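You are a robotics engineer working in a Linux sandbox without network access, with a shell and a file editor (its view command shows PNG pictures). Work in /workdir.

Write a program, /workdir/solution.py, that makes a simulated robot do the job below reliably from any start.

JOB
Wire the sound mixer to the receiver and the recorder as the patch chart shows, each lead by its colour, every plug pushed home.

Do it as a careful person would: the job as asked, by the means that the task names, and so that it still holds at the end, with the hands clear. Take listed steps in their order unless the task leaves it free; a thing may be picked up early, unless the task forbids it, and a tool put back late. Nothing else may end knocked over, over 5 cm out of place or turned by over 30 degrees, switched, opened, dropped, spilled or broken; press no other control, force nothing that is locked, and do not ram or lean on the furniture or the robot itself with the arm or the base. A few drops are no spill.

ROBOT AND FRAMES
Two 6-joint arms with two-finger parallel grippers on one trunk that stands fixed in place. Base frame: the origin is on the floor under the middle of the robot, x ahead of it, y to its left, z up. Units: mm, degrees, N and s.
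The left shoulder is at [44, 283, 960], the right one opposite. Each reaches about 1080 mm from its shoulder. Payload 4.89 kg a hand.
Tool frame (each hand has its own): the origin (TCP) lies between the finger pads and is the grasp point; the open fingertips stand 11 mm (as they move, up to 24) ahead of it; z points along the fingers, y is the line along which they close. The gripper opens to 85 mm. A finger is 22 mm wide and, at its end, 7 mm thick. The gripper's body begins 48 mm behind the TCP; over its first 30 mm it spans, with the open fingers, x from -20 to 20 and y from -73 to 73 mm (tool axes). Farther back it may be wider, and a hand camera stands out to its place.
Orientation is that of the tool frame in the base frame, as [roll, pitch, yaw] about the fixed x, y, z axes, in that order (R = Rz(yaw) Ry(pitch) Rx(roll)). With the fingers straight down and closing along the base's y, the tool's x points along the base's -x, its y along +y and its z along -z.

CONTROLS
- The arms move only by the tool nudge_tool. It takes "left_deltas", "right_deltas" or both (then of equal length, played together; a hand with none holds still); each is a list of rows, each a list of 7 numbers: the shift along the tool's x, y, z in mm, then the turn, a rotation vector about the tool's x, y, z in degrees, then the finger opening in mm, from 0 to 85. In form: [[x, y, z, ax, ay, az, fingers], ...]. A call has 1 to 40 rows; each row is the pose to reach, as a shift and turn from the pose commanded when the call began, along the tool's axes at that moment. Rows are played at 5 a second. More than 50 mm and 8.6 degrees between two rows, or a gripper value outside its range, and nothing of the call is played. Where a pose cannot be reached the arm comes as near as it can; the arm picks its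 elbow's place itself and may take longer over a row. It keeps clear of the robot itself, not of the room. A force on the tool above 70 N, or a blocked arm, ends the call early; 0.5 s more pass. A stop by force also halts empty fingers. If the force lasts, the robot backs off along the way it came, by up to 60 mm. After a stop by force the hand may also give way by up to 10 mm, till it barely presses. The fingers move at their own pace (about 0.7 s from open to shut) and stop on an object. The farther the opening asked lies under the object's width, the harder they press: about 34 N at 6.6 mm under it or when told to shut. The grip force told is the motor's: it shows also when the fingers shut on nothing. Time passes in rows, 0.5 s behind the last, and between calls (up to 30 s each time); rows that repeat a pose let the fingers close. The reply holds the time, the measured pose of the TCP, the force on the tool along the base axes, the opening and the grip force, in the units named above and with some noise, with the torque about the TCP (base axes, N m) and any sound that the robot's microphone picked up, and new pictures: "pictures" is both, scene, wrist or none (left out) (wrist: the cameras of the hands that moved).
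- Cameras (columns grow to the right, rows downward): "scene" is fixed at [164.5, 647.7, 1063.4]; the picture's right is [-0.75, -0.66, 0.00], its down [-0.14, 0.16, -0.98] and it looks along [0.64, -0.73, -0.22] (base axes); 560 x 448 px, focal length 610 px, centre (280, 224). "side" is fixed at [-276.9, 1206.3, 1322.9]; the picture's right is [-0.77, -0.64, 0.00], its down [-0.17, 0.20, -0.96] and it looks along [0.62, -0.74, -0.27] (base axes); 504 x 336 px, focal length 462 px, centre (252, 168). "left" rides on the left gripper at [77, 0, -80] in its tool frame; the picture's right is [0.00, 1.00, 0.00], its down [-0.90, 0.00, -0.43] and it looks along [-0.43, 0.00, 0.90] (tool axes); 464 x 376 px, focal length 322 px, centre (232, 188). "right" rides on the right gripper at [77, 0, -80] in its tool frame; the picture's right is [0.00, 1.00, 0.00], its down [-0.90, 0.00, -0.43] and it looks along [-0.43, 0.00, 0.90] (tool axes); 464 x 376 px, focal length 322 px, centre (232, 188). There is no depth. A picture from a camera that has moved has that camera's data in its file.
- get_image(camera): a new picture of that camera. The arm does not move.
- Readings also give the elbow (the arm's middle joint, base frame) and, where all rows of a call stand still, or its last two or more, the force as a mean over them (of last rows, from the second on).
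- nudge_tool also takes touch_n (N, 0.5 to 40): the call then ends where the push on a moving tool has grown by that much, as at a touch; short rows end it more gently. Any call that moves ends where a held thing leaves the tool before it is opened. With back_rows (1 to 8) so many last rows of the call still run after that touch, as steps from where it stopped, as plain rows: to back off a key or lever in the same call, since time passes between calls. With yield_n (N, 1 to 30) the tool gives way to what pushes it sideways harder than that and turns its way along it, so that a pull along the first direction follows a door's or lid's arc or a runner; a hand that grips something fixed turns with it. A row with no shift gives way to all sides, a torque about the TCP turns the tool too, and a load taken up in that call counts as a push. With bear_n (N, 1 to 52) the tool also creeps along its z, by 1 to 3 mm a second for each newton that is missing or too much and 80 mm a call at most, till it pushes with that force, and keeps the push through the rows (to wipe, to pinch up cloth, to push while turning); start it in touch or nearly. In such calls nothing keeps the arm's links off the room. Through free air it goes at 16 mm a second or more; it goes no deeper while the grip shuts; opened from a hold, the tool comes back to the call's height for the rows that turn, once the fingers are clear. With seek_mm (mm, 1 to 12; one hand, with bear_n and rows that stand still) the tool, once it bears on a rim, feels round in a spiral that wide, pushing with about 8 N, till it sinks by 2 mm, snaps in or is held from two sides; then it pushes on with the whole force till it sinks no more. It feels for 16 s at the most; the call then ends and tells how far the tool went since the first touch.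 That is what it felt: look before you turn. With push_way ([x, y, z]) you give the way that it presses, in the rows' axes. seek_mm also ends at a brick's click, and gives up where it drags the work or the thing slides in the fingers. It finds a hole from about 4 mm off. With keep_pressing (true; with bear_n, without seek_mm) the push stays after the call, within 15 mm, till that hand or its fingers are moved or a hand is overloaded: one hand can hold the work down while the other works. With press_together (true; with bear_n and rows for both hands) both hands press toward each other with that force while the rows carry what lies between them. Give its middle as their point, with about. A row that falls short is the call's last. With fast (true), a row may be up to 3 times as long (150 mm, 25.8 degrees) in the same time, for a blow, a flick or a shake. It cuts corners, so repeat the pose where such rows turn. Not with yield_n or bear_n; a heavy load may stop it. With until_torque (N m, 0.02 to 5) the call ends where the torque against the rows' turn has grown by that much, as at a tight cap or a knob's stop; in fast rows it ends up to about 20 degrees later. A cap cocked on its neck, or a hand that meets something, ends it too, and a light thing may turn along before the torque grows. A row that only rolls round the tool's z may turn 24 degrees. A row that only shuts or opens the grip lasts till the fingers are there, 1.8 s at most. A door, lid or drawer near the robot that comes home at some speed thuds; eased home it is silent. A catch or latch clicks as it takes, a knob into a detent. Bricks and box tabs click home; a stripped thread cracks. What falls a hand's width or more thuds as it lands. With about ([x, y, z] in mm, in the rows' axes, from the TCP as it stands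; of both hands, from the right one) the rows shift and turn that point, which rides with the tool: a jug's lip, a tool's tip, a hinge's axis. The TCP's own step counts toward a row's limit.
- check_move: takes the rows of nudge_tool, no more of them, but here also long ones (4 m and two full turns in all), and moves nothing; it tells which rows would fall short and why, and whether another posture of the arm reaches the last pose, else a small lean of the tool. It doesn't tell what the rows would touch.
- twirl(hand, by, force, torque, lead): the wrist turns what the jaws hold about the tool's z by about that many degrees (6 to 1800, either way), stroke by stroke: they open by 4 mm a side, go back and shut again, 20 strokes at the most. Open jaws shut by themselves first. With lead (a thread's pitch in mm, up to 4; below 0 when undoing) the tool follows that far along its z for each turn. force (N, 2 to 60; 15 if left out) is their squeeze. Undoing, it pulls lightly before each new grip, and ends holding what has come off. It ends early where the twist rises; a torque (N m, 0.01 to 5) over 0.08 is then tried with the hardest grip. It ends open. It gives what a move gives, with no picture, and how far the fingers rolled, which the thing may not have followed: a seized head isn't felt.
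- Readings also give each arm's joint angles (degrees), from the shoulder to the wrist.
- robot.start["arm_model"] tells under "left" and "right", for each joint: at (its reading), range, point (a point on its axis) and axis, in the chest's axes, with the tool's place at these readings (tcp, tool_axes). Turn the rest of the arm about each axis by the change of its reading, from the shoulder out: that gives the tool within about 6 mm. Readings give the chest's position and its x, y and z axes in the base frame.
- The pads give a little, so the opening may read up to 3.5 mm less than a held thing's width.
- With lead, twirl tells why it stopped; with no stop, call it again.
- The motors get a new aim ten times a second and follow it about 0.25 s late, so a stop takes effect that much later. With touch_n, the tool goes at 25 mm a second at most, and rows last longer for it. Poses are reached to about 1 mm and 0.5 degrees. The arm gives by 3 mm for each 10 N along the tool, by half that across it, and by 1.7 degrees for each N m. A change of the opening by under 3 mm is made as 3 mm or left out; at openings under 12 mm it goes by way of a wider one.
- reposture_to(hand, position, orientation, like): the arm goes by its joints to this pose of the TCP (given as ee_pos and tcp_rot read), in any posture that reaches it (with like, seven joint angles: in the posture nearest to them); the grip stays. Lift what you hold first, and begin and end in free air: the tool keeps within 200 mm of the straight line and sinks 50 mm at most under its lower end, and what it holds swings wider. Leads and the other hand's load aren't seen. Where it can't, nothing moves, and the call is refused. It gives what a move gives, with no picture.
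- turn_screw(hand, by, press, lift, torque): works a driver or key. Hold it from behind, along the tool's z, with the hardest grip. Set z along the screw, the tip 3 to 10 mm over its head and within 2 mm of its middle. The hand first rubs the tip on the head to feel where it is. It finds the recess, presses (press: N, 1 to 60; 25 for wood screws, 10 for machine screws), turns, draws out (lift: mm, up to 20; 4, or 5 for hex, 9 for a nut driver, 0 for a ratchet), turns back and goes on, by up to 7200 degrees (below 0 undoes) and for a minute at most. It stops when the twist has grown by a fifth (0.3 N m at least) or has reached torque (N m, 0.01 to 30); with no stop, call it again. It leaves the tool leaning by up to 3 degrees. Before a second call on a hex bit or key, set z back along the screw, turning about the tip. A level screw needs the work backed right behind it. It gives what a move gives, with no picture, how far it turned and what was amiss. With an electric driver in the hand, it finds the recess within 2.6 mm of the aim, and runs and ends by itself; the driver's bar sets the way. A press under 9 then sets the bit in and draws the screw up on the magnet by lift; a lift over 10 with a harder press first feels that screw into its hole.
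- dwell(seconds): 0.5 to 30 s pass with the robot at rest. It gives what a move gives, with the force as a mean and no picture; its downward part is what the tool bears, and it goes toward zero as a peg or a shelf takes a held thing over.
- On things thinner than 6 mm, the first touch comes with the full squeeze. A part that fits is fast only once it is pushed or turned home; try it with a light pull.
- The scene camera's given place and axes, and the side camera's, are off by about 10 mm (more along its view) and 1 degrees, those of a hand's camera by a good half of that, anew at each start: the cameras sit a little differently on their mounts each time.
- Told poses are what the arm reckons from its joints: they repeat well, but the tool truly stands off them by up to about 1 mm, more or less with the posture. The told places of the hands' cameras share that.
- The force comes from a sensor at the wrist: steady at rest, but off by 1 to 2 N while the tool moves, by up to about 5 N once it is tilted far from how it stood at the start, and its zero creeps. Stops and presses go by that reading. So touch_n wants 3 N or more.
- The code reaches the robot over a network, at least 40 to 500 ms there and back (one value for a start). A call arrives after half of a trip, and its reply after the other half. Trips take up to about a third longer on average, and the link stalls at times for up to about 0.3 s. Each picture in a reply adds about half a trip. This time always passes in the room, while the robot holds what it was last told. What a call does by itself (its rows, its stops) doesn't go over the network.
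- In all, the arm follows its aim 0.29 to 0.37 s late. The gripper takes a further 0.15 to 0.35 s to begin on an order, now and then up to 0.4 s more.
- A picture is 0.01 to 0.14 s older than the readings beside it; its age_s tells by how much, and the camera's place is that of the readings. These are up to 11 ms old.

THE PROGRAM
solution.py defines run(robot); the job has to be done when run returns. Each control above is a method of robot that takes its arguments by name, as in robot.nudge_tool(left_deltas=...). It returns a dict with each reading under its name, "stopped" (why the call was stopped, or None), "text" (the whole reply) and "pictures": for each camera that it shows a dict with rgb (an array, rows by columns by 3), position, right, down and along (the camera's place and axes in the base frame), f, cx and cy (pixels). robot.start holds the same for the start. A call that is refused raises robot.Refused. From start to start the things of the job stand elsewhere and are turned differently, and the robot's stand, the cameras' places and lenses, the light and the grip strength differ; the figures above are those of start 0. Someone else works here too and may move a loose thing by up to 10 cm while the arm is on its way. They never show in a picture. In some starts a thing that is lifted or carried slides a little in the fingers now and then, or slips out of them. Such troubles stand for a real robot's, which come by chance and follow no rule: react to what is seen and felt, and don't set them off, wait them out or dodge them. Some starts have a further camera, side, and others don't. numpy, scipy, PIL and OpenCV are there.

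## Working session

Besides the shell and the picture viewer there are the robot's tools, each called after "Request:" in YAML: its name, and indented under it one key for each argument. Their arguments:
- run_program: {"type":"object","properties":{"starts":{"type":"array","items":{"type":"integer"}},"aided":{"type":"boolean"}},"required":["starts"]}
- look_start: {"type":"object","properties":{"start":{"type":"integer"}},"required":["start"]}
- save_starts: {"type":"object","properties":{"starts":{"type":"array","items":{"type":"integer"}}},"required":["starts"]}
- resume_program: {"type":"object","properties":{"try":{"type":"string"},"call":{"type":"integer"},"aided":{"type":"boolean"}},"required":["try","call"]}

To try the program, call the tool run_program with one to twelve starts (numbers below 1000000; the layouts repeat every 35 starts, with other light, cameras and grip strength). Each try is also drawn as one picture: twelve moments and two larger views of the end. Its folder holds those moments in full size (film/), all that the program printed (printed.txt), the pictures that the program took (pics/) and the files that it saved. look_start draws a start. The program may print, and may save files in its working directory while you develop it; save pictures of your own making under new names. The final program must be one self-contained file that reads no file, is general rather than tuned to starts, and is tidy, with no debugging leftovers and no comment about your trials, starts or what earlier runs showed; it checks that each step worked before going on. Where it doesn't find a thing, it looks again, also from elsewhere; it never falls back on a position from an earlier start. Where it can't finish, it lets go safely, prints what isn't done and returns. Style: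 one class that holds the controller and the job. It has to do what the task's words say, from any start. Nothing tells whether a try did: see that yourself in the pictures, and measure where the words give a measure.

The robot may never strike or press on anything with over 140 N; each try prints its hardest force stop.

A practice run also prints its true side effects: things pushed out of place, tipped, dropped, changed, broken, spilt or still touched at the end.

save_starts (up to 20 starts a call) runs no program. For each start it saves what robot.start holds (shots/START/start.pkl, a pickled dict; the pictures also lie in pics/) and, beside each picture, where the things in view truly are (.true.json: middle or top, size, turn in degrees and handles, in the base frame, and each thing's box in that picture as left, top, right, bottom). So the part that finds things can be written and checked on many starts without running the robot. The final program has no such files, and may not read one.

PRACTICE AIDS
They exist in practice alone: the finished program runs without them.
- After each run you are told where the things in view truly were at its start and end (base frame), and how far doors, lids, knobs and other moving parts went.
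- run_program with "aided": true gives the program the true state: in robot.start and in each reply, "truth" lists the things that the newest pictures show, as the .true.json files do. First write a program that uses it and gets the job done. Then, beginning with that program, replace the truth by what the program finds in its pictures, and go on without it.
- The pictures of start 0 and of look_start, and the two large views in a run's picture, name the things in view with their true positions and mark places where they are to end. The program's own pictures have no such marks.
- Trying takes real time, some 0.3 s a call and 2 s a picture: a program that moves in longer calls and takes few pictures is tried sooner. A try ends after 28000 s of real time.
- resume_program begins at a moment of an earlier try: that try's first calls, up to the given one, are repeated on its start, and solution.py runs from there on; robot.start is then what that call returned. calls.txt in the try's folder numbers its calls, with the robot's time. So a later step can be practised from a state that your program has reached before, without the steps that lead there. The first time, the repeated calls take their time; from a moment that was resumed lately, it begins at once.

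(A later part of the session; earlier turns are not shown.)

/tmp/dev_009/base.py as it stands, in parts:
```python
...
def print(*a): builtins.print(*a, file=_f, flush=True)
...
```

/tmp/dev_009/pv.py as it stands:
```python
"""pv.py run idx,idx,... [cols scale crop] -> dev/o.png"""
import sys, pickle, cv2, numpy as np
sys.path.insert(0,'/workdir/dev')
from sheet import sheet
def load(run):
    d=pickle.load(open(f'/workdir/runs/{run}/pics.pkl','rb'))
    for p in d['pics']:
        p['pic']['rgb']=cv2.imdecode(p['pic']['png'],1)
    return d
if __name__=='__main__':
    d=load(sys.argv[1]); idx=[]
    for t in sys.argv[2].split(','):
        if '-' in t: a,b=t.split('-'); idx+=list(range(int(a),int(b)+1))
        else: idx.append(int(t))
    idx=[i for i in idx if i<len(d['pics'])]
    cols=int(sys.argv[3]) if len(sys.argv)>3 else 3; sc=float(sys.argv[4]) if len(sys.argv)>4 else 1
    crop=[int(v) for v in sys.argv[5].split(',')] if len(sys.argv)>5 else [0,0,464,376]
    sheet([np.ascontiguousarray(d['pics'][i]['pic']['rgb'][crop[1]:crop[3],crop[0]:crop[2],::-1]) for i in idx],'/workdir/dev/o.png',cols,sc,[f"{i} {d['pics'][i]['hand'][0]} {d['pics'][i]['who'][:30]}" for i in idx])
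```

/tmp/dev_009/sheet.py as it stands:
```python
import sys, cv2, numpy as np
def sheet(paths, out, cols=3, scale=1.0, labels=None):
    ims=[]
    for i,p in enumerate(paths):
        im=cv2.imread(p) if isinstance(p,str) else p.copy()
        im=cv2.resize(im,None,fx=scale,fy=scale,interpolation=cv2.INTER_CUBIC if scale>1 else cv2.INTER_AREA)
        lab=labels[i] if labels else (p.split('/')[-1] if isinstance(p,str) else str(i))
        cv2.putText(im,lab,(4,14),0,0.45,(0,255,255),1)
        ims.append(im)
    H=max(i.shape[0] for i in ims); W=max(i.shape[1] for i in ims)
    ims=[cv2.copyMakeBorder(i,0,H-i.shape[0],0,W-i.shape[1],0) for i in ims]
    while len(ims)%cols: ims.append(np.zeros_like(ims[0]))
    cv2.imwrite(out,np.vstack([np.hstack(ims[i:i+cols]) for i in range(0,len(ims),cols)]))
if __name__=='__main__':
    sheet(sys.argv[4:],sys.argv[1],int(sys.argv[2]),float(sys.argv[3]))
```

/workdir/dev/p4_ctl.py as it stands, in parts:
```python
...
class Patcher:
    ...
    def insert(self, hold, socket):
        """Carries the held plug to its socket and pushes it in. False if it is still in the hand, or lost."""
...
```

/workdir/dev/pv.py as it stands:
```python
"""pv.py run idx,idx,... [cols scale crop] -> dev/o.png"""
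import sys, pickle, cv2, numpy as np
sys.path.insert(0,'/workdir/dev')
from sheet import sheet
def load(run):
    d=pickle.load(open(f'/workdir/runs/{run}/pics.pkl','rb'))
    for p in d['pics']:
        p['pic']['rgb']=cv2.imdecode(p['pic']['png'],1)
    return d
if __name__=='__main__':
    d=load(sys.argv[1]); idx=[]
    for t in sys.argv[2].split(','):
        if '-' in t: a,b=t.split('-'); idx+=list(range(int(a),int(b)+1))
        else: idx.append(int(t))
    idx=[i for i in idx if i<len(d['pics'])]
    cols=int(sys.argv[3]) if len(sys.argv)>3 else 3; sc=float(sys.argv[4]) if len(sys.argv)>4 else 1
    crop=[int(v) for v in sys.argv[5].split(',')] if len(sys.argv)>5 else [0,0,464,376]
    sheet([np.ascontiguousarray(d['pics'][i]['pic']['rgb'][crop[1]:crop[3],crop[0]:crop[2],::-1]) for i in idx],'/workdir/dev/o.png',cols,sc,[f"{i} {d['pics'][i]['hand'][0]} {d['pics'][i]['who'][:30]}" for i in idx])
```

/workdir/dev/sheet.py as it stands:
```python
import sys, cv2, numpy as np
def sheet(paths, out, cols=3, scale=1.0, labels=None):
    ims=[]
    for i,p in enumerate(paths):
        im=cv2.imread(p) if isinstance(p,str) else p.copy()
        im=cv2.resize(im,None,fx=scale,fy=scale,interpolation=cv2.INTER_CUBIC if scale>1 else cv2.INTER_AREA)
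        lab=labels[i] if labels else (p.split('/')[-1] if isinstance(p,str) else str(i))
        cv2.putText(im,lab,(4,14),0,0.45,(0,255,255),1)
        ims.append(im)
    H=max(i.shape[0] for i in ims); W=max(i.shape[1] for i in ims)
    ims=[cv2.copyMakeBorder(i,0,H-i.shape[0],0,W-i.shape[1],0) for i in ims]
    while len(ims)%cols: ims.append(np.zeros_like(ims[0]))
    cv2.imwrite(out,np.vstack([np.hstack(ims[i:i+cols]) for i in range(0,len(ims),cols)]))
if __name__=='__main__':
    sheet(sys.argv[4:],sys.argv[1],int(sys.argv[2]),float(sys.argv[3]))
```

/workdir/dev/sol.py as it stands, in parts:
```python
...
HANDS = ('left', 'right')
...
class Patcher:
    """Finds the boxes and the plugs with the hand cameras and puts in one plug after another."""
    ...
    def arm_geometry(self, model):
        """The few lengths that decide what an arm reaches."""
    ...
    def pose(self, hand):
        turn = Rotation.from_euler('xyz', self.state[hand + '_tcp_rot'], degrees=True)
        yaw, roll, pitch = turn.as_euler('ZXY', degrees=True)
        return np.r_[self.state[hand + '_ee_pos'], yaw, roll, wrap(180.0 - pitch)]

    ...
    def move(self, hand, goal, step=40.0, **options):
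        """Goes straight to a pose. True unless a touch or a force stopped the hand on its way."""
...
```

Request:
run_program:
  starts: [8,14,16,26,1,22]
  aided: true

```text
start 8: the program ran to its end; ended at 1606 s after 626 calls; force stops 0; side effects: none; picture: runs/010_start8/film.png
truly, at the start (base frame, mm): red jack lead middle [736.0, 33.0, 743.0]; red jack plug middle [723.0, 266.0, 747.0], turned 3.0 degrees; red jack plug middle [745.0, -200.0, 747.0], turned 13.0 degrees; yellow jack lead middle [707.0, 9.0, 745.0]; yellow jack plug middle [691.0, 240.0, 747.0], turned 2.0 degrees; yellow jack plug middle [773.0, -210.0, 747.0], turned -62.0 degrees; green jack lead middle [827.0, 34.0, 745.0]; green jack plug middle [826.0, 267.0, 747.0], turned 0.0 degrees; green jack plug middle [814.0, -198.0, 747.0], turned -179.0 degrees; white jack lead middle [713.0, -110.0, 744.0]; white jack plug middle [773.0, 114.0, 747.0], turned -30.0 degrees; white jack plug middle [683.0, -341.0, 747.0], turned -4.0 degrees; blue jack lead middle [810.0, -137.0, 744.0]; blue jack plug middle [805.0, 95.0, 747.0], turned -38.0 degrees; blue jack plug middle [810.0, -369.0, 747.0], turned 0.0 degrees; microphone receiver middle [920.0, 210.0, 780.0], turned -90.0 degrees
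truly, at the end (base frame, mm): red jack lead middle [744.0, 131.0, 760.0]; red jack plug middle [856.0, 16.0, 780.0], turned 22.0 degrees; red jack plug middle [856.0, 260.0, 780.0], turned 91.0 degrees; yellow jack lead middle [743.0, 91.0, 762.0]; yellow jack plug middle [856.0, -34.0, 780.0], turned -89.0 degrees; yellow jack plug middle [856.0, 210.0, 780.0], turned -101.0 degrees; green jack lead middle [745.0, 121.0, 771.0]; green jack plug middle [856.0, 160.0, 780.0], turned -91.0 degrees; green jack plug middle [856.0, 66.0, 780.0], turned -90.0 degrees; white jack lead middle [733.0, -166.0, 760.0]; white jack plug middle [856.0, -239.0, 780.0], turned 26.0 degrees; white jack plug middle [856.0, -84.0, 780.0], turned -114.0 degrees; blue jack lead middle [735.0, -230.0, 760.0]; blue jack plug middle [856.0, -299.0, 780.0], turned -74.0 degrees; blue jack plug middle [856.0, -134.0, 780.0], turned 148.0 degrees

start 14: the program ran to its end; ended at 1185 s after 521 calls; force stops 0; side effects: none; picture: runs/010_start14/film.png
truly, at the start (base frame, mm): red jack lead middle [758.0, 115.0, 743.0]; red jack plug middle [755.0, 348.0, 747.0], turned 1.0 degrees; red jack plug middle [766.0, -118.0, 747.0], turned 3.0 degrees; yellow jack lead middle [677.0, 122.0, 743.0]; yellow jack plug middle [680.0, 355.0, 747.0], turned 1.0 degrees; yellow jack plug middle [674.0, -111.0, 747.0], turned 0.0 degrees; green jack lead middle [832.0, 19.0, 743.0]; green jack plug middle [828.0, 252.0, 747.0], turned 1.0 degrees; green jack plug middle [836.0, -214.0, 747.0], turned 1.0 degrees; white jack lead middle [720.0, -81.0, 746.0]; white jack plug middle [660.0, 138.0, 748.0], turned 0.0 degrees; white jack plug middle [737.0, -312.0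, 747.0], turned 4.0 degrees; blue jack lead middle [734.0, 14.0, 744.0]; blue jack plug middle [726.0, 246.0, 747.0], turned 6.0 degrees; blue jack plug middle [752.0, -217.0, 747.0], turned 4.0 degrees; sound recorder middle [920.0, -230.0, 780.0], turned -90.0 degrees
truly, at the end (base frame, mm): red jack lead middle [745.0, 181.0, 760.0]; red jack plug middle [856.0, 309.0, 780.0], turned -89.0 degrees; red jack plug middle [856.0, 60.0, 780.0], turned 99.0 degrees; yellow jack lead middle [743.0, 130.0, 766.0]; yellow jack plug middle [856.0, 259.0, 780.0], turned -70.0 degrees; yellow jack plug middle [856.0, 10.0, 780.0], turned 103.0 degrees; green jack lead middle [730.0, 157.0, 760.0]; green jack plug middle [856.0, 210.0, 780.0], turned -57.0 degrees; green jack plug middle [856.0, 110.0, 780.0], turned 91.0 degrees; white jack lead middle [732.0, -121.0, 763.0]; white jack plug middle [856.0, -40.0, 780.0], turned -90.0 degrees; white jack plug middle [856.0, -200.0, 780.0], turned -90.0 degrees; blue jack lead middle [733.0, -179.0, 760.0]; blue jack plug middle [856.0, -90.0, 780.0], turned 61.0 degrees; blue jack plug middle [856.0, -260.0, 780.0], turned 92.0 degrees

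start 16: the program ran to its end; ended at 1047 s after 464 calls; force stops 0; side effects: none; picture: runs/010_start16/film.png
truly, at the start (base frame, mm): red jack lead middle [699.0, 69.0, 743.0]; red jack plug middle [711.0, 302.0, 747.0], turned -2.0 degrees; red jack plug middle [688.0, -163.0, 747.0], turned -2.0 degrees; yellow jack lead middle [645.0, 92.0, 743.0]; yellow jack plug middle [665.0, 324.0, 747.0], turned -2.0 degrees; yellow jack plug middle [590.0, -133.0, 747.0], turned -179.0 degrees; green jack lead middle [757.0, 74.0, 743.0]; green jack plug middle [754.0, 307.0, 747.0], turned 4.0 degrees; green jack plug middle [731.0, -157.0, 747.0], turned -13.0 degrees; white jack lead middle [660.0, -51.0, 743.0]; white jack plug middle [687.0, 180.0, 747.0], turned -6.0 degrees; white jack plug middle [633.0, -283.0, 747.0], turned -6.0 degrees; blue jack lead middle [777.0, -109.0, 744.0]; blue jack plug middle [745.0, 122.0, 747.0], turned -78.0 degrees; blue jack plug middle [806.0, -340.0, 747.0], turned 6.0 degrees; sound recorder middle [862.0, -214.0, 780.0], turned -88.0 degrees
truly, at the end (base frame, mm): red jack lead middle [694.0, 185.0, 759.0]; red jack plug middle [806.0, 310.0, 780.0], turned 30.0 degrees; red jack plug middle [806.0, 68.0, 780.0], turned 151.0 degrees; yellow jack lead middle [692.0, 135.0, 765.0]; yellow jack plug middle [806.0, 260.0, 780.0], turned -71.0 degrees; yellow jack plug middle [806.0, 18.0, 780.0], turned -106.0 degrees; green jack lead middle [680.0, 160.0, 760.0]; green jack plug middle [806.0, 210.0, 780.0], turned -70.0 degrees; green jack plug middle [806.0, 118.0, 780.0], turned 99.0 degrees; white jack lead middle [682.0, -112.0, 761.0]; white jack plug middle [806.0, -32.0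, 780.0], turned -38.0 degrees; white jack plug middle [806.0, -184.0, 780.0], turned -99.0 degrees; blue jack lead middle [683.0, -165.0, 759.0]; blue jack plug middle [806.0, -244.0, 780.0], turned 89.0 degrees; blue jack plug middle [806.0, -82.0, 780.0], turned 91.0 degrees; battery box middle [680.0, -845.0, 754.0], turned -98.0 degrees

start 26: the program ran to its end; ended at 971 s after 426 calls; force stops 0; side effects: none; picture: runs/010_start26/film.png
truly, at the start (base frame, mm): red jack lead middle [732.0, 159.0, 745.0]; red jack plug middle [708.0, 389.0, 747.0], turned 2.0 degrees; red jack plug middle [800.0, -61.0, 747.0], turned -54.0 degrees; yellow jack lead middle [648.0, 149.0, 743.0]; yellow jack plug middle [648.0, 382.0, 747.0], turned -1.0 degrees; yellow jack plug middle [654.0, -84.0, 747.0], turned 3.0 degrees; green jack lead middle [774.0, 110.0, 743.0]; green jack plug middle [774.0, 343.0, 747.0], turned 0.0 degrees; green jack plug middle [774.0, -123.0, 747.0], turned -1.0 degrees; white jack lead middle [626.0, 65.0, 743.0]; white jack plug middle [620.0, 298.0, 747.0], turned 2.0 degrees; white jack plug middle [637.0, -167.0, 747.0], turned 5.0 degrees; blue jack lead middle [721.0, 13.0, 743.0]; blue jack plug middle [736.0, 245.0, 747.0], turned -2.0 degrees; blue jack plug middle [707.0, -220.0, 747.0], turned -1.0 degrees; microphone receiver middle [864.0, 304.0, 780.0], turned -94.0 degrees
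truly, at the end (base frame, mm): red jack lead middle [694.0, 227.0, 759.0]; red jack plug middle [806.0, 110.0, 780.0], turned 67.0 degrees; red jack plug middle [806.0, 354.0, 780.0], turned 91.0 degrees; yellow jack lead middle [693.0, 178.0, 765.0]; yellow jack plug middle [806.0, 304.0, 780.0], turned -7.0 degrees; yellow jack plug middle [806.0, 60.0, 780.0], turned -133.0 degrees; green jack lead middle [680.0, 205.0, 759.0]; green jack plug middle [806.0, 254.0, 780.0], turned 11.0 degrees; green jack plug middle [806.0, 159.0, 780.0], turned 91.0 degrees; white jack lead middle [683.0, -77.0, 761.0]; white jack plug middle [806.0, 10.0, 780.0], turned -80.0 degrees; white jack plug middle [805.0, -159.0, 780.0], turned -96.0 degrees; blue jack lead middle [683.0, -133.0, 760.0]; blue jack plug middle [806.0, -40.0, 780.0], turned 35.0 degrees; blue jack plug middle [804.0, -219.0, 780.0], turned -96.0 degrees; battery box middle [680.0, -795.0, 754.0], turned -98.0 degrees

start 1: the program ran to its end; ended at 833 s after 369 calls; force stops 0; side effects: none; picture: runs/010_start1/film.png
truly, at the start (base frame, mm): red jack lead middle [686.0, 424.0, 743.0]; red jack plug middle [536.0, 603.0, 747.0], turned 41.0 degrees; red jack plug middle [835.0, 246.0, 747.0], turned 40.0 degrees; yellow jack lead middle [733.0, 319.0, 743.0]; yellow jack plug middle [565.0, 480.0, 747.0], turned 46.0 degrees; yellow jack plug middle [914.0, 175.0, 747.0], turned 58.0 degrees; green jack lead middle [788.0, 378.0, 743.0]; green jack plug middle [623.0, 542.0, 747.0], turned 45.0 degrees; green jack plug middle [952.0, 213.0, 747.0], turned 45.0 degrees; white jack lead middle [792.0, 239.0, 743.0]; white jack plug middle [615.0, 391.0, 747.0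], turned 50.0 degrees; white jack plug middle [969.0, 88.0, 747.0], turned 51.0 degrees; blue jack lead middle [807.0, 305.0, 744.0]; blue jack plug middle [636.0, 463.0, 747.0], turned -41.0 degrees; blue jack plug middle [977.0, 145.0, 747.0], turned 47.0 degrees; microphone receiver middle [714.0, 587.0, 780.0], turned -45.0 degrees
truly, at the end (base frame, mm): red jack lead middle [644.0, 408.0, 759.0]; red jack plug middle [633.0, 577.0, 780.0], turned 20.0 degrees; red jack plug middle [807.0, 404.0, 780.0], turned -90.0 degrees; yellow jack lead middle [678.0, 374.0, 761.0]; yellow jack plug middle [669.0, 542.0, 780.0], turned 54.0 degrees; yellow jack plug middle [842.0, 369.0, 780.0], turned -53.0 degrees; green jack lead middle [652.0, 379.0, 761.0]; green jack plug middle [704.0, 506.0, 780.0], turned -39.0 degrees; green jack plug middle [771.0, 439.0, 780.0], turned 136.0 degrees; white jack lead middle [846.0, 189.0, 761.0]; white jack plug middle [877.0, 333.0, 780.0], turned -25.0 degrees; white jack plug middle [988.0, 222.0, 780.0], turned 158.0 degrees; blue jack lead middle [888.0, 148.0, 760.0]; blue jack plug middle [913.0, 298.0, 780.0], turned -45.0 degrees; blue jack plug middle [1031.0, 180.0, 780.0], turned -48.0 degrees; microphone receiver middle [715.0, 588.0, 780.0], turned -45.0 degrees

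start 22: the program ran to its end; ended at 4028 s after 1631 calls; force stops 0; side effects: patch yellow lead a on the floor; patch yellow lead b on the floor; picture: runs/010_start22/film.png
truly, at the start (base frame, mm): red jack lead middle [760.0, 13.0, 744.0]; red jack plug middle [759.0, 246.0, 747.0], turned -86.0 degrees; red jack plug middle [773.0, -219.0, 747.0], turned 8.0 degrees; yellow jack lead middle [747.0, 127.0, 743.0]; yellow jack plug middle [809.0, 352.0, 747.0], turned -13.0 degrees; yellow jack plug middle [684.0, -97.0, 747.0], turned -14.0 degrees; green jack lead middle [814.0, 25.0, 743.0]; green jack plug middle [819.0, 258.0, 747.0], turned -1.0 degrees; green jack plug middle [809.0, -208.0, 747.0], turned -1.0 degrees; white jack lead middle [751.0, -176.0, 743.0]; white jack plug middle [749.0, 57.0, 747.0], turned -3.0 degrees; white jack plug middle [772.0, -408.0, 747.0], turned 8.0 degrees; blue jack lead middle [791.0, -63.0, 743.0]; blue jack plug middle [795.0, 169.0, 747.0], turned 0.0 degrees; blue jack plug middle [787.0, -296.0, 747.0], turned 0.0 degrees; sound recorder middle [920.0, -280.0, 780.0], turned -90.0 degrees
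truly, at the end (base frame, mm): red jack lead middle [744.0, 128.0, 759.0]; red jack plug middle [856.0, 254.0, 780.0], turned -73.0 degrees; red jack plug middle [856.0, 10.0, 780.0], turned 106.0 degrees; yellow jack lead middle [575.0, 376.0, 5.0]; yellow jack plug middle [612.0, 221.0, 7.0], turned 160.0 degrees; yellow jack plug middle [436.0, 310.0, 7.0], turned 158.0 degrees; green jack lead middle [730.0, 99.0, 761.0]; green jack plug middle [856.0, 155.0, 780.0], turned -70.0 degrees; green jack plug middle [856.0, 60.0, 780.0], turned 92.0 degrees; white jack lead middle [733.0, -174.0, 760.0]; white jack plug middle [856.0, -90.0, 780.0], turned -78.0 degrees; white jack plug middle [856.0, -251.0, 780.0], turned -110.0 degrees; blue jack lead middle [734.0, -234.0, 760.0]; blue jack plug middle [856.0, -140.0, 780.0], turned -34.0 degrees; blue jack plug middle [856.0, -310.0, 780.0], turned -130.0 degrees
Not done: the yellow plug is not known to be home in IN 3 of the mixer.
Not done: the yellow plug is not known to be home in GUEST of the receiver.
```

```bash
cd /workdir; python3 dev/lg.py 010_start22 | cut -c1-420 | head -24; echo; python3 dev/lg.py 010_start8 | cut -c1-330;  python3 dev/lg.py 010_start26 | tail -4
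```

```text
@23 p9 calibration right 35 [5.3 -1.6 -5.3 0 0.6 0.1 780.7 851.7 -39.1 -0.9 859.3 -280.3 0 ] [0.1 0.2 0.7] | see13:b795/161/90(0.84),y687/-88/-105(0.83),r772/-209/-82(0.81),w749/48/87(0.73),g810/-198/-91(0.71)
@46 p20 calibration left 42 [-0.7 -4.5 -0.7 -0.1 0.1 -0.3 780 851.3 -39.4 -1 854.6 203.7 1.4] [0.2 0.3 0.6] | see21:y806/342/74(0.86),b794/157/89(0.83),r759/236/89(0.77),g819/248/90(0.77) | see22:b787/-286/-90(0.81),r772/-207/-82(0.78),g810/-195/-91(0.75),w771/-398/-84(0.75) | see23:w771/-398/-84(0.75)
@54 p23 LEFT [770.7 -398.4 747.4 -84.5] r r0 t0 c0.0 [0, 0] landed 0 22 -1.1 closed24 0.2 | see25:b786/-287/-92(0.83)
@72 p25 RIGHT [786.5 -287.1 747.4 -92 ] r r0 t0 c0.0 [0, 5] landed 0 22 -0.9 closed26 -0.4 | see27:y806/342/75(0.89)
@91 p27 GUEST [806.3 341.8 746.7 75 ] l r0 t0 c0.0 [0, 0] landed 0 22 -0.3 closed28 -0.4 | see29:r752/236/70(0.88)
@109 p29 HOST [751.6 235.7 746.7 70 ] l r0 t0 c0.0 [0, 13] landed 0 22 -0.2 closed30 0.0 <thud@120> | see31:g819/248/89(0.85)
@127 p31 BOOM [818.8 248.1 746.7 89 ] l r-17 t0 c17.7 [0, 2] landed 0 22 0.1 closed32 0.0 | see33:b787/-114/90(0.83),w739/-90/86(0.76),r752/45/-54(0.72),g800/40/-88(0.64)
@145 p33 OUT R [786.7 -114.4 747.4 90 ] r r0 t0 c1.0 [0, 1] landed 0 22 -1.1 closed34 0.4 h0.2 box35[851.5 -39.3 -0.9] 0.85 h-0.3 entered 12.2 pushed T 29.7 | see37:r751/46/-55(0.78),w739/-91/84(0.69),g799/38/-92(0.69)
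@168 p37 OUT L [738.6 -90.8 747.4 84.5] r r0 t0 c0.0 [0, 0] landed 0 22 -1.0 closed38 0.6 h0.0 box39[856.6 -42.2 1.3] 0.94 h-0.5 entered 11.9 pushed T 20.8 | see41:g800/36/-88(0.9),r752/44/-54(0.9)
@192 p41 IN 1 [800.1 36.2 746.7 -88 ] l r5 t0 c6.9 [0, 1] landed 0 22 -0.4 closed42 0.4 h-1.0 box43[857 -42.2 1.4] 0.76 h-1.0 entered 12.1 pushed T 25.2 | see45: | see46:r753/43/-54(0.78) | see47:r754/43/-54(0.85)
@221 p47 IN 2 [753.5 43.3 746.7 -54.5] l r0 t0 c1.0 [0, 6] landed 0 22 -0.1 closed48 -0.5 h0.0 box49[860.1 -40.2 0 ] 0.93 h0.0 entered 11.9 pushed T 19.6 | see51: | see52: | see53: | see54:g785/406/68(0.85),r721/363/80(0.82) | see55:b768/-500/-74(0.86),w707/-454/-84(0.7) | see56:r720/360/79(0.84),g785/404/68(0.77) | see57:b768/-500/-76(0.74),w707/-451/-84(0.72) | see58: | see59: | see60: | see61: | see62: | see63:r72
@1388 p460 BOOM [784.9 405 746.7 69.5] l r0 t0 c0.0 [0, 0] landed 0 22 -0.1 closed461 0.2 h-0.7 box462[854.3 203.5 1.3] 0.91 h-0.5 entered 11.9 pushed T 23.2 | see464: | see465:r721/363/79(0.83) | see466:b768/-501/-74(0.87),w707/-455/-84(0.7) | see467:r720/360/79(0.8) | see468:b768/-500/-74(0.76),w707/-452/-84(0.72) | see469: | see470: | see471: | see472: | see473: | see474:r720/363/79(0.86) | see475:b768/-501/-74(0.
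@1455 p479 HOST [720.8 363.1 746.7 79 ] l r0 t0 c0.0 [0, 3] landed 0 22 -0.2 closed480 0.4 h-0.1 box481[856 201.8 2.7] 0.91 h-0.5 entered 11.9 pushed T 27.3 | see483:b768/-501/-75(0.88),w707/-455/-84(0.73)
@1479 p483 LEFT [706.8 -454.6 747.4 -83.5] r r0 t0 c0.0 [0, 0] landed 0 22 -1.2 closed484 0.0 h0.0 box485[859.5 -280.6 0.2] 0.9 h-0.3 entered 11.8 pushed T 20.8 | see487:b768/-501/-74(0.81)
@1502 p487 RIGHT [768.5 -501.1 747.4 -74.5] r r0 t0 c0.0 [0, 2] landed 0 22 -1.0 closed488 0.2 h-0.1 box489[859.7 -279.6 -0.4] 0.93 h-0.3 entered 12.4 pushed T 21.1 | see491: | see492: | see493: | see494: | see495: | see496: | see497: | see498: | see499: | see500: | see501: | see502: | see503: | see504: | see505: | see506: | see507: | see508: | see509: | see510: | see511: | see512: | see513: | see514: | see515: | see
@1608 p521 gaps {IN 1: -0.2, OUT L: -0.6, IN 2: -0.6, OUT R: -0.6} box522[860.5 204.2 -0.1] 0.96
@1611 p522 gaps {HOST: -0.4, BOOM: -0.2} box523[860.3 -280.2 0.1] 0.97
@1614 p523 gaps {LEFT: -0.2, RIGHT: -0.4} box524[860.4 -40.4 0.2] 0.97
@1616 p524 gaps {IN 1: -1.0, OUT L: -0.6, IN 2: -0.8, OUT R: -0.6} box525[859.9 204.5 -0.2] 0.96
@1619 p525 gaps {HOST: -0.6, BOOM: -0.8} box526[860.4 -280.4 0 ] 0.97
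@1622 p526 gaps {LEFT: -0.4, RIGHT: -0.2} box527[860.5 -40.2 0.1] 0.98
@1624 p527 gaps {IN 1: -0.8, OUT L: -0.6, IN 2: -0.8, OUT R: -0.6} box528[860.4 204.4 -0.1] 0.96
@1627 p528 gaps {HOST: -0.6, BOOM: 0.0} box529[860.6 -280.1 -0 ] 0.97


@23 p9 calibration right 35 [-3 -1.8 -21.2 -0.2 0.5 -0.5 781.4 850.9 -37.5 3.3 855.8 -271.8 1.5] [0.2 0.3 0.5] | see13:b806/86/94(0.82),w769/106/68(0.76),y769/-203/-62(0.75),r745/-190/-90(0.74),g815/-188/-92(0.73)
@46 p20 calibration left 41 [3.4 -4.7 -9.5 -1 -0.3 -0.1 780.1 850.9 -35.7 3.2 859.6 210.8 0 ] [0.3 0.4 0.7] | see21:b806/84/93(0.84),r724/257/92(0.81),y691/231/89(0.77),g826/258/90(0.77),w768/104/68(0.72) | see22:w684/-332/-96(0.86),b810/-360/-90(0.84),y768/-201/-63(0.81),r744/-189/-88(0.78),g815/-186/-91(0.7) | see23:b809/-359/
@54 p23 LEFT [684.4 -330.9 748.1 -96 ] r r0 t0 c0.0 [0, 0] landed 0 22 -0.8 closed24 0.4 | see25:b810/-360/-90(0.89)
@72 p25 RIGHT [809.8 -359.7 748.1 -90.5] r r5 t0 c5.0 [0, 1] landed 0 22 -0.7 closed26 0.0 | see27:r723/257/92(0.9),y690/231/90(0.89)
@91 p27 GUEST [689.7 231.4 746.8 90.5] l r0 t0 c0.0 [0, 0] landed 0 22 -0.5 closed28 -1.0 | see29: | see30:y706/434/94(0.86),g826/141/86(0.74) | see31:y706/434/94(0.87),g826/142/86(0.75) | see32:y707/434/94(0.86) | see33:b796/-118/98(0.77),r745/-190/-88(0.73),y749/-11/-86(0.72),g826/142/88(0.7) | see34:r745/-188/-88(0.79),w692/-
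@261 p89 BOOM [826.3 143.2 746.8 87 ] l r-20 t0 c20.0 [0, 0] landed 0 22 0.2 closed90 0.8 | see91:y748/-3/-83(0.78),g812/47/-73(0.55) | see92:b785/-234/-92(0.84),y749/-9/-86(0.79),r745/-191/-86(0.71),g812/47/-72(0.66),w742/32/86(0.45) | see93:b786/-234/-93(0.8),y749/-11/-86(0.75),g812/46/-72(0.73),r745/-190/-90(0.72) | see94:b78
@292 p96 OUT R [767.9 208.4 746.8 112.5] l r0 t0 c15.2 [0, 33] | see97:b785/-234/-92(0.91)
@297 p97 RIGHT [785.3 -234 748.1 -91.5] r r0 t0 c0.0 [0, 1] landed 0 22 -0.8 closed98 0.0 lift (mixer, OUT R) 23.5 [-569.9] h0.0 box99[850.4 -37.9 3.2] 0.84 h0.0 entered 11.6 pushed T 21.6 | see101: | see102:y749/-11/-86(0.69) | see103:y749/-11/-86(0.78),g819/-53/-51(0.75),r744/-190/-90(0.49) | see104:y706/435/94(0.88),g798/357/
@373 p118 LEFT [691.4 -412.8 748.1 -97 ] r r0 t0 c0.0 [0, 0] landed 0 22 -0.9 closed119 -0.7 lift (mixer, OUT L) -373.5 [-544.9] h0.4 box120[851.8 -38.1 3.7] 0.94 h0.2 entered 11.7 pushed T 19.1 | see122:g815/-54/-52(0.78)
@400 p122 IN 1 [814.9 -54.5 746.8 -51.5] l r0 t30 c15.3 [0, 7] landed 0 22 -0.6 closed123 -1.0 h0.8 box124[852.1 -36.2 3.9] 0.75 h-0.5 entered 11.5 pushed T 35.7 | see126:r744/-190/-88(0.6)
@424 p126 IN 2 [744.2 -189.8 748.1 -87.5] r r0 t0 c8.0 [23, 77] | see127:r724/256/92(0.6)
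@429 p127 HOST [723.6 255.8 746.8 92 ] l r0 t0 c0.0 [33, 89] landed -54 12 3.5 closed128 0.8 lift (mixer, IN 2) 70.2 [544.9] <thud@442> h-0.1 box129[860.9 -32.7 -0 ] 0.94 h-1.0 entered 12.0 pushed T 18.8 | see131:y790/16/-41(0.78) | see132:y790/17/-45(0.61)
@462 p132 IN 3 [789.5 17.1 746.8 -45 ] l r0 t10 c6.0 [123, 132] | see133:y710/425/88(0.95)
@466 p133 GUEST [710.4 425 746.8 88 ] l r0 t0 c2.4 [0, 0] landed 0 22 -0.3 closed134 0.0 lift (mixer, IN 3) 254.6 [520.0] h0.2 box135[860.3 -32.6 -0.1] 0.95 h0.0 entered 12.2 pushed T 18.8 | see137:r745/378/80(0.88) | see138:y710/328/80(0.88),r746/378/80(0.83),g787/192/-71(0.82) | see139:g788/192/-72(0.89)
@498 p139 BOOM [788.3 192.4 746.8 -72 ] l r0 t0 c0.0 [0, 0] landed 0 22 -0.6 closed140 0.0 h0.2 box141[859.4 210.8 -0 ] 0.93 h-0.3 entered 11.5 pushed T 20.8 | see143:r733/371/72(0.9),y708/324/79(0.88)
@521 p143 GUEST [708 323.8 746.8 79 ] l r0 t0 c0.0 [0, 104] landed 0 22 3.2 closed144 -0.4 h0.4 box145[860.1 210.2 0.3] 0.92 h0.0 entered 11.6 pushed T 19.6 | see147:r729/372/74(0.79)
@544 p147 HOST [728.7 371.9 746.8 73.5] l r0 t0 c0.0 [0, 1] landed 0 22 -0.6 closed148 0.0 h0.0 box149[859.9 210.5 0.3] 0.91 h0.0 entered 11.6 pushed T 20.2 | see151:b772/-506/-75(0.88) | see152:w696/-451/-91(0.83),b773/-506/-70(0.76) | see153:w695/-452/-92(0.8)
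@574 p153 LEFT [695.1 -451.7 748.1 -91.5] r r0 t0 c0.0 [0, 0] landed 0 22 -1.1 closed154 -0.7 h0.2 box155[855.9 -271.7 1.3] 0.85 h-0.1 entered 12.2 pushed T 24.2 | see157:b772/-506/-74(0.87)
@597 p157 RIGHT [772.1 -506.4 748.1 -74.5] r r0 t0 c0.0 [0, 1] landed 0 22 -0.7 closed158 0.0 h0.2 box159[860.3 -270 -0.2] 0.89 h-0.1 entered 12.5 pushed T 19.1 box161[860.7 -34.4 0 ] 0.96
@619 p161 gaps {OUT R: -0.6, IN 3: -0.6, IN 2: -0.6, IN 1: -0.8, OUT L: -0.6} box162[860.6 210.5 -0 ] 0.97
@622 p162 gaps {BOOM: -0.6, GUEST: -0.4, HOST: -0.6} box163[860.6 -270 0 ] 0.96
@625 p163 gaps {LEFT: -0.2, RIGHT: -0.6}
@626 p163 END filled 10 tries {} real 1064
@419 p84 gaps {IN 1: -0.2, OUT L: -0.6, OUT R: -0.4, IN 3: -0.6, IN 2: -0.6} box85[810.9 304.3 0.2] 0.97
@422 p85 gaps {HOST: -0.2, GUEST: -0.2, BOOM: -0.8} box86[810 -188.4 -0.8] 0.97
@425 p86 gaps {RIGHT: -0.8, LEFT: -0.8}
@426 p86 END filled 10 tries {} real 672
```

```bash
cd /workdir; python3 dev/pv.py 010_start22 21,27,29,30,31,33 3 1; python3 dev/lg.py 010_start22 99 126 | cut -c1-170; python3 - <<'E'
import sys; sys.path.insert(0,'/workdir/dev')
from pv import load
d=load('010_start22')
for i in (27,28,29,30,31,33):
    T=d['pics'][i]['truth']; T=T['things'] if isinstance(T,dict) else T
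    print(i,[(t['name'][:3]+t['name'][-4:],t['centre']) for t in T if t['name'].startswith('yellow')])
E
```

```text
99 198.9 l view<close_on<pick [805.5 341.4 764.8 75.3 -0.1 -0.2] F [-0.3 -0.2 1.1] w 14.1 PIC28 
 closed -0.4 (left, middle=([-0.6, -0 , 18.1]), roll=-0.0, tilt=-0.2, taken_at=([806.3, 341.8, 746.7, 75 ]))
100 202.3 l carry<pick<draw [800.7 325.5 829.3 75.4 -0.1 -0.1] F [-0.5 -0.4 -0.5] w 14.1 
101 209.4 l carry<lay_down<draw [680.1 430.2 825.9 89.9 0 0.3] F [-0.1 -0.9 -0.4] w 14.1 
102 211.9 l lay_down<draw<patch [678.5 429.2 779.3 90.4 -0.5 -0.5] F [0.1 -0.3 -0.2] w 14.1 
103 213.5 l lay_down<draw<patch [679.7 429.6 766 90.4 0.2 -0.4] F [-0.6 0.1 0 ] w 14.1 
104 215.2 l set_fingers<release<lay_down<draw [679.8 429.6 766 90.4 0.1 -0.4] F [-0.3 0.1 0.2] w 22.5 
105 216.1 l release<lay_down [679.5 427.3 802.3 90.4 0.1 -0.4] F [-0.2 0.1 -0.2] w 22.5 
106 217.2 l travel [679.7 427 864.8 90.4 0.1 -0.4] F [-0.3 -0.1 -0.6] w 22.5 
107 218.8 l travel<look [758.4 287.9 864.4 88.7 0.3 -11.8] F [-1 0.6 -0.6] w 85.2 
108 221.0 l travel<look [760 289 827.4 88.8 -0.1 -12.2] F [-0.3 0 -0.2] w 85.2 
109 221.9 l view<look<close_up [760.1 289.2 827.2 88.8 -0.1 -12.2] F [-0.5 0.1 -0.1] w 85.2 PIC29 
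 spotted [(red, [751.6, 235.7, 746.7, 70.0], 0.88)]
 pick (receiver, HOST) [751.6 235.7 746.7 70 ] (left, roll=0, tilt=0, cost=0.0, direct=True) [0, 13]
110 223.2 l travel [759.7 289.3 865.3 88.8 -0.1 -12.2] F [-0.6 0.7 -0.4] w 85.2 
111 225.2 l travel<land [752.1 234.5 865.1 70.1 -0.2 0.1] F [-0.4 -0.4 0 ] w 22.5 
112 226.9 l travel<land [750.7 234.4 839.7 70.1 -0.2 0.1] F [-0.4 -0.2 0 ] w 22.5 
113 230.3 l land<pick<draw [750.5 234.9 772.9 70.1 0.5 -0.1] F [-0.1 0.1 -0.5] w 22.5 
114 232.8 l land<pick<draw [751.7 234.8 764.2 70.1 -0.1 0.1] F [-0.6 0.1 0.5] w 22.5 TOUCH 
 landed 0 22 -0.2
115 233.7 l pick<draw<patch [751.7 234.7 764.2 70.1 -0.2 0.1] F [-0.3 -0.2 -0.1] w 22.5 
116 235.3 l set_fingers<close_on<pick<draw [751.5 234.7 764.5 70.1 -0.2 0.1] F [-0.2 -0.1 -0.3] w 14.1 
117 236.2 l view<close_on<pick [751.5 234.7 764.5 70.1 -0.2 0.1] F [0 -0.1 -0.4] w 14.1 PIC30 
 closed 0.0 (left, middle=([-1 , 0 , 17.8]), roll=-0.1, tilt=0.1, taken_at=([751.6, 235.7, 746.7, 70 ]))
118 239.6 l carry<pick<draw [745.8 220.1 829.4 70.1 -0.1 0.1] F [-0.4 0 -1.5] w 14.1 
119 249.6 l carry<lay_down<draw [742.2 454.3 824.7 90.1 -0.1 -0.1] F [-0.8 -0.7 -0.4] w 14.1 
120 252.1 l lay_down<draw<patch [741.7 453.7 779.9 90.1 -0.1 -0.1] F [-0.5 -0.7 -0.2] w 14.1 [heard: thud, thud]
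121 253.8 l lay_down<draw<patch [740.9 454.4 765.8 90.1 -0.5 0.3] F [-0.4 -0.6 -0.3] w 14.1 
122 255.4 l set_fingers<release<lay_down<draw [740.9 454.4 765.8 90.1 -0.5 0.3] F [-0.4 -0.7 -0.4] w 22.5 
123 256.3 l release<lay_down [740.5 451.5 800.8 90.1 -0.5 0.3] F [-0.4 -0.1 -0.2] w 22.5 
124 257.4 l travel [741.6 450.9 865.2 90.1 -0.5 0.3] F [-0.2 -0.6 -1 ] w 22.5 
125 259.1 l travel<look [797 295.6 864.8 114.7 0.3 -11.8] F [-0.5 0.6 -0.2] w 84.9 
126 261.2 l travel<look [796.8 296.5 826.7 114.7 0.2 -11.8] F [-0.7 0.1 0 ] w 84.9 
27 [('yellead', [747.0, 127.0, 743.0]), ('yelplug', [809.0, 352.0, 747.0]), ('yelplug', [684.0, -97.0, 747.0])]
28 [('yellead', [747.0, 127.0, 743.0]), ('yelplug', [808.0, 352.0, 747.0]), ('yelplug', [684.0, -97.0, 747.0])]
29 [('yellead', [716.0, 214.0, 744.0]), ('yelplug', [678.0, 443.0, 747.0]), ('yelplug', [714.0, -17.0, 747.0])]
30 [('yellead', [716.0, 214.0, 744.0]), ('yelplug', [678.0, 443.0, 747.0]), ('yelplug', [714.0, -17.0, 747.0])]
31 [('yellead', [575.0, 376.0, 5.0]), ('yelplug', [612.0, 221.0, 7.0]), ('yelplug', [436.0, 310.0, 7.0])]
33 [('yellead', [575.0, 376.0, 5.0]), ('yelplug', [612.0, 221.0, 7.0]), ('yelplug', [436.0, 310.0, 7.0])]
```

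View /workdir/dev/o.png

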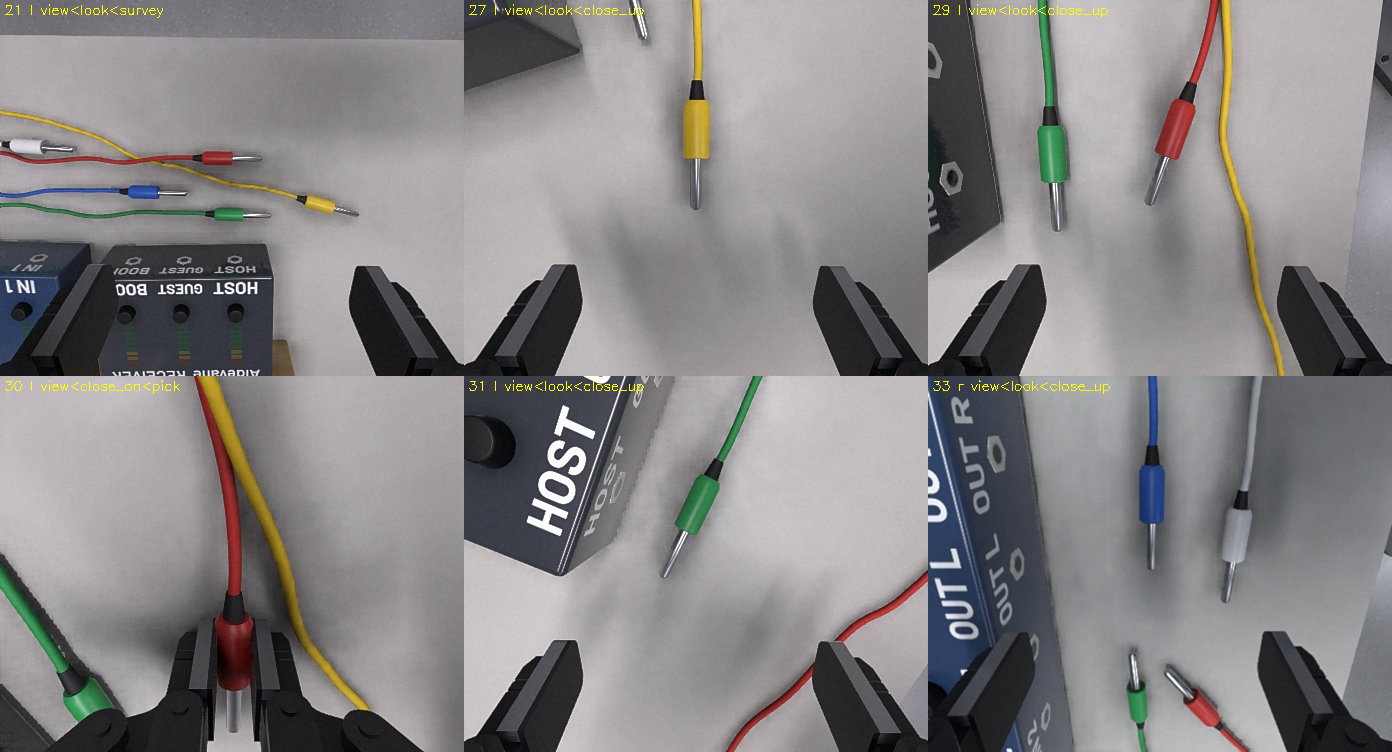

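```bash
cd /workdir; head -c 600 runs/010_start22/calls.txt; grep -n "^11[6-9]\|^12[01]" runs/010_start22/calls.txt | cut -c1-150; cat > dev/x1.py <<'E'
def run(robot):
    import pickle
    st=robot.start
    print(list(st.keys()))
    P=Patcher.__new__(Patcher); P.robot=robot; P.state=dict(st); P.opening={'left':0.0,'right':85.0}; P.parked={}
    s0=pickle.load(open('/workdir/shots/22/start.pkl','rb'))
    P.arms={h:P.arm_geometry(s0['arm_model'][h]) for h in HANDS}
    P.move('right',np.array([620,-20,1080,0,-15,15.]))
    a=P.pose('left'); b=np.array([742.2,454.3,824.7,90,0,0])
    ims=[]
    for k in range(12):
        if k: P.move('left',a+(b-a)*min(k,10)/10,touch_n=4.5)
        ims.append(robot.get_image(camera='right')['pictures']['right']['rgb'])
    cv2.imwrite('watch.png',np.vstack([np.hstack(ims[i:i+4]) for i in(0,4,8)])[...,::-1])
E
cat dev/sol.py dev/x1.py > solution.py
```

```text
1 3.3 s nudge_tool
2 6.4 s nudge_tool
3 8.1 s nudge_tool
4 12.3 s nudge_tool
5 15.4 s nudge_tool
6 16.2 s nudge_tool
7 19.5 s nudge_tool
8 22.3 s nudge_tool
9 23.2 s nudge_tool
10 24.4 s nudge_tool
11 25.3 s nudge_tool
12 26.9 s nudge_tool
13 27.8 s nudge_tool
14 30.0 s nudge_tool
15 30.9 s nudge_tool
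16 33.0 s nudge_tool
17 33.8 s nudge_tool
18 35.9 s nudge_tool
19 36.7 s nudge_tool
20 39.0 s nudge_tool
21 39.9 s nudge_tool
22 42.0 s nudge_tool
23 42.8 s nudge_tool
24 44.9 s nudge_tool
25 45.8 s nudge_tool
26 49.0 s nudge_tool
27 49.8 s nudge_tool
28 54.1 s nudge_tool
29 55.9 s nudge_tool
30 116:116 235.3 s nudge_tool
117:117 236.2 s nudge_tool
118:118 239.6 s nudge_tool
119:119 249.6 s nudge_tool
120:120 252.1 s nudge_tool
121:121 253.8 s nudge_tool
1160:1160 2862.1 s nudge_tool
1161:1161 2865.6 s nudge_tool
1162:1162 2868.4 s nudge_tool
1163:1163 2869.3 s nudge_tool
1164:1164 2872.4 s nudge_tool
1165:1165 2875.3 s nudge_tool
1166:1166 2876.1 s nudge_tool
1167:1167 2879.6 s nudge_tool
1168:1168 2880.5 s nudge_tool
1169:1169 2884.3 s nudge_tool
1170:1170 2886.8 s nudge_tool
1171:1171 2887.7 s nudge_tool
1172:1172 2890.4 s nudge_tool
1173:1173 2892.7 s nudge_tool
1174:1174 2893.6 s nudge_tool
1175:1175 2896.3 s nudge_tool
1176:1176 2897.1 s nudge_tool
1177:1177 2901.3 s nudge_tool
1178:1178 2905.2 s nudge_tool
1179:1179 2907.0 s nudge_tool
1180:1180 2910.3 s nudge_tool
1181:1181 2913.8 s nudge_tool
1182:1182 2915.6 s nudge_tool
1183:1183 2918.5 s nudge_tool
1184:1184 2920.8 s nudge_tool
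1185:1185 2921.7 s nudge_tool
1186:1186 2924.2 s nudge_tool
1187:1187 2927.4 s nudge_tool
1188:1188 2929.1 s nudge_tool
1189:1189 2932.8 s nudge_tool
1190:1190 2933.7 s nudge_tool
1191:1191 2938.2 s nudge_tool
1192:1192 2942.5 s nudge_tool
1193:1193 2944.2 s nudge_tool
1194:1194 2948.1 s nudge_tool
1195:1195 2951.4 s nudge_tool
1196:1196 2952.2 s nudge_tool
1197:1197 2955.7 s nudge_tool
1198:1198 2960.3 s nudge_tool
1199:1199 2962.0 s nudge_tool
1200:1200 2966.1 s nudge_tool
1201:1201 2970.2 s nudge_tool
1202:1202 2972.0 s nudge_tool
1203:1203 2975.5 s nudge_tool
1204:1204 2979.1 s nudge_tool
1205:1205 2980.8 s nudge_tool
1206:1206 2983.7 s nudge_tool
1207:1207 2986.4 s nudge_tool
1208:1208 2987.3 s nudge_tool
1209:1209 2990.8 s nudge_tool
1210:1210 2991.7 s nudge_tool
1211:1211 2995.5 s nudge_tool
1212:1212 2997.9 s nudge_tool
1213:1213 2998.8 s nudge_tool
1214:1214 3001.6 s nudge_tool
1215:1215 3003.8 s nudge_tool
1216:1216 3004.7 s nudge_tool
1217:1217 3008.3 s nudge_tool
1218:1218 3010.0 s nudge_tool
1219:1219 3014.1 s nudge_tool
```

Request:
resume_program:
  try: "010_start22"
  call: 118
  aided: true

```text
start 22: the program ran to its end; ended at 261 s after 24 calls; force stops 0; side effects: patch yellow lead a on the floor; patch yellow lead b on the floor; patch red lead a is still touched; picture: runs/011_start22/film.png
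truly, at the start (base frame, mm): red jack lead middle [760.0, 13.0, 744.0]; red jack plug middle [759.0, 246.0, 747.0], turned -86.0 degrees; red jack plug middle [773.0, -219.0, 747.0], turned 8.0 degrees; yellow jack lead middle [747.0, 127.0, 743.0]; yellow jack plug middle [809.0, 352.0, 747.0], turned -13.0 degrees; yellow jack plug middle [684.0, -97.0, 747.0], turned -14.0 degrees; green jack lead middle [814.0, 25.0, 743.0]; green jack plug middle [819.0, 258.0, 747.0], turned -1.0 degrees; green jack plug middle [809.0, -208.0, 747.0], turned -1.0 degrees; white jack lead middle [751.0, -176.0, 743.0]; white jack plug middle [749.0, 57.0, 747.0], turned -3.0 degrees; white jack plug middle [772.0, -408.0, 747.0], turned 8.0 degrees; blue jack lead middle [791.0, -63.0, 743.0]; blue jack plug middle [795.0, 169.0, 747.0], turned 0.0 degrees; blue jack plug middle [787.0, -296.0, 747.0], turned 0.0 degrees; sound recorder middle [920.0, -280.0, 780.0], turned -90.0 degrees
truly, at the end (base frame, mm): red jack lead middle [704.0, 249.0, 762.0]; red jack plug middle [742.0, 465.0, 807.0], turned -176.0 degrees; red jack plug middle [739.0, 41.0, 747.0], turned 35.0 degrees; yellow jack lead middle [638.0, 245.0, 4.0]; yellow jack plug middle [663.0, 108.0, 7.0], turned -23.0 degrees; yellow jack plug middle [497.0, 164.0, 7.0], turned 163.0 degrees; green jack lead middle [814.0, 25.0, 743.0]; green jack plug middle [819.0, 258.0, 747.0], turned -1.0 degrees; green jack plug middle [809.0, -208.0, 747.0], turned -1.0 degrees; white jack lead middle [720.0, -313.0, 743.0]; white jack plug middle [740.0, -82.0, 747.0], turned -6.0 degrees; white jack plug middle [715.0, -545.0, 747.0], turned 1.0 degrees; blue jack lead middle [778.0, -337.0, 743.0]; blue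 jack plug middle [787.0, -105.0, 747.0], turned -2.0 degrees; blue jack plug middle [777.0, -570.0, 747.0], turned 1.0 degrees; microphone receiver middle [915.0, 206.0, 780.0], turned -89.0 degrees
['stopped', 'text', 'time', 'left_ee_pos', 'left_tcp_rot', 'left_wrist_force', 'left_moment', 'left_grip_width', 'left_grasp_force', 'left_joint angles', 'left_elbow', 'right_ee_pos', 'right_tcp_rot', 'right_wrist_force', 'right_moment', 'right_grip_width', 'right_grasp_force', 'right_joint angles', 'right_elbow', "left joints allow a turn about the tool's z of", 'chest position', 'chest axes', 'truth', 'pictures', 'arm_model']
```

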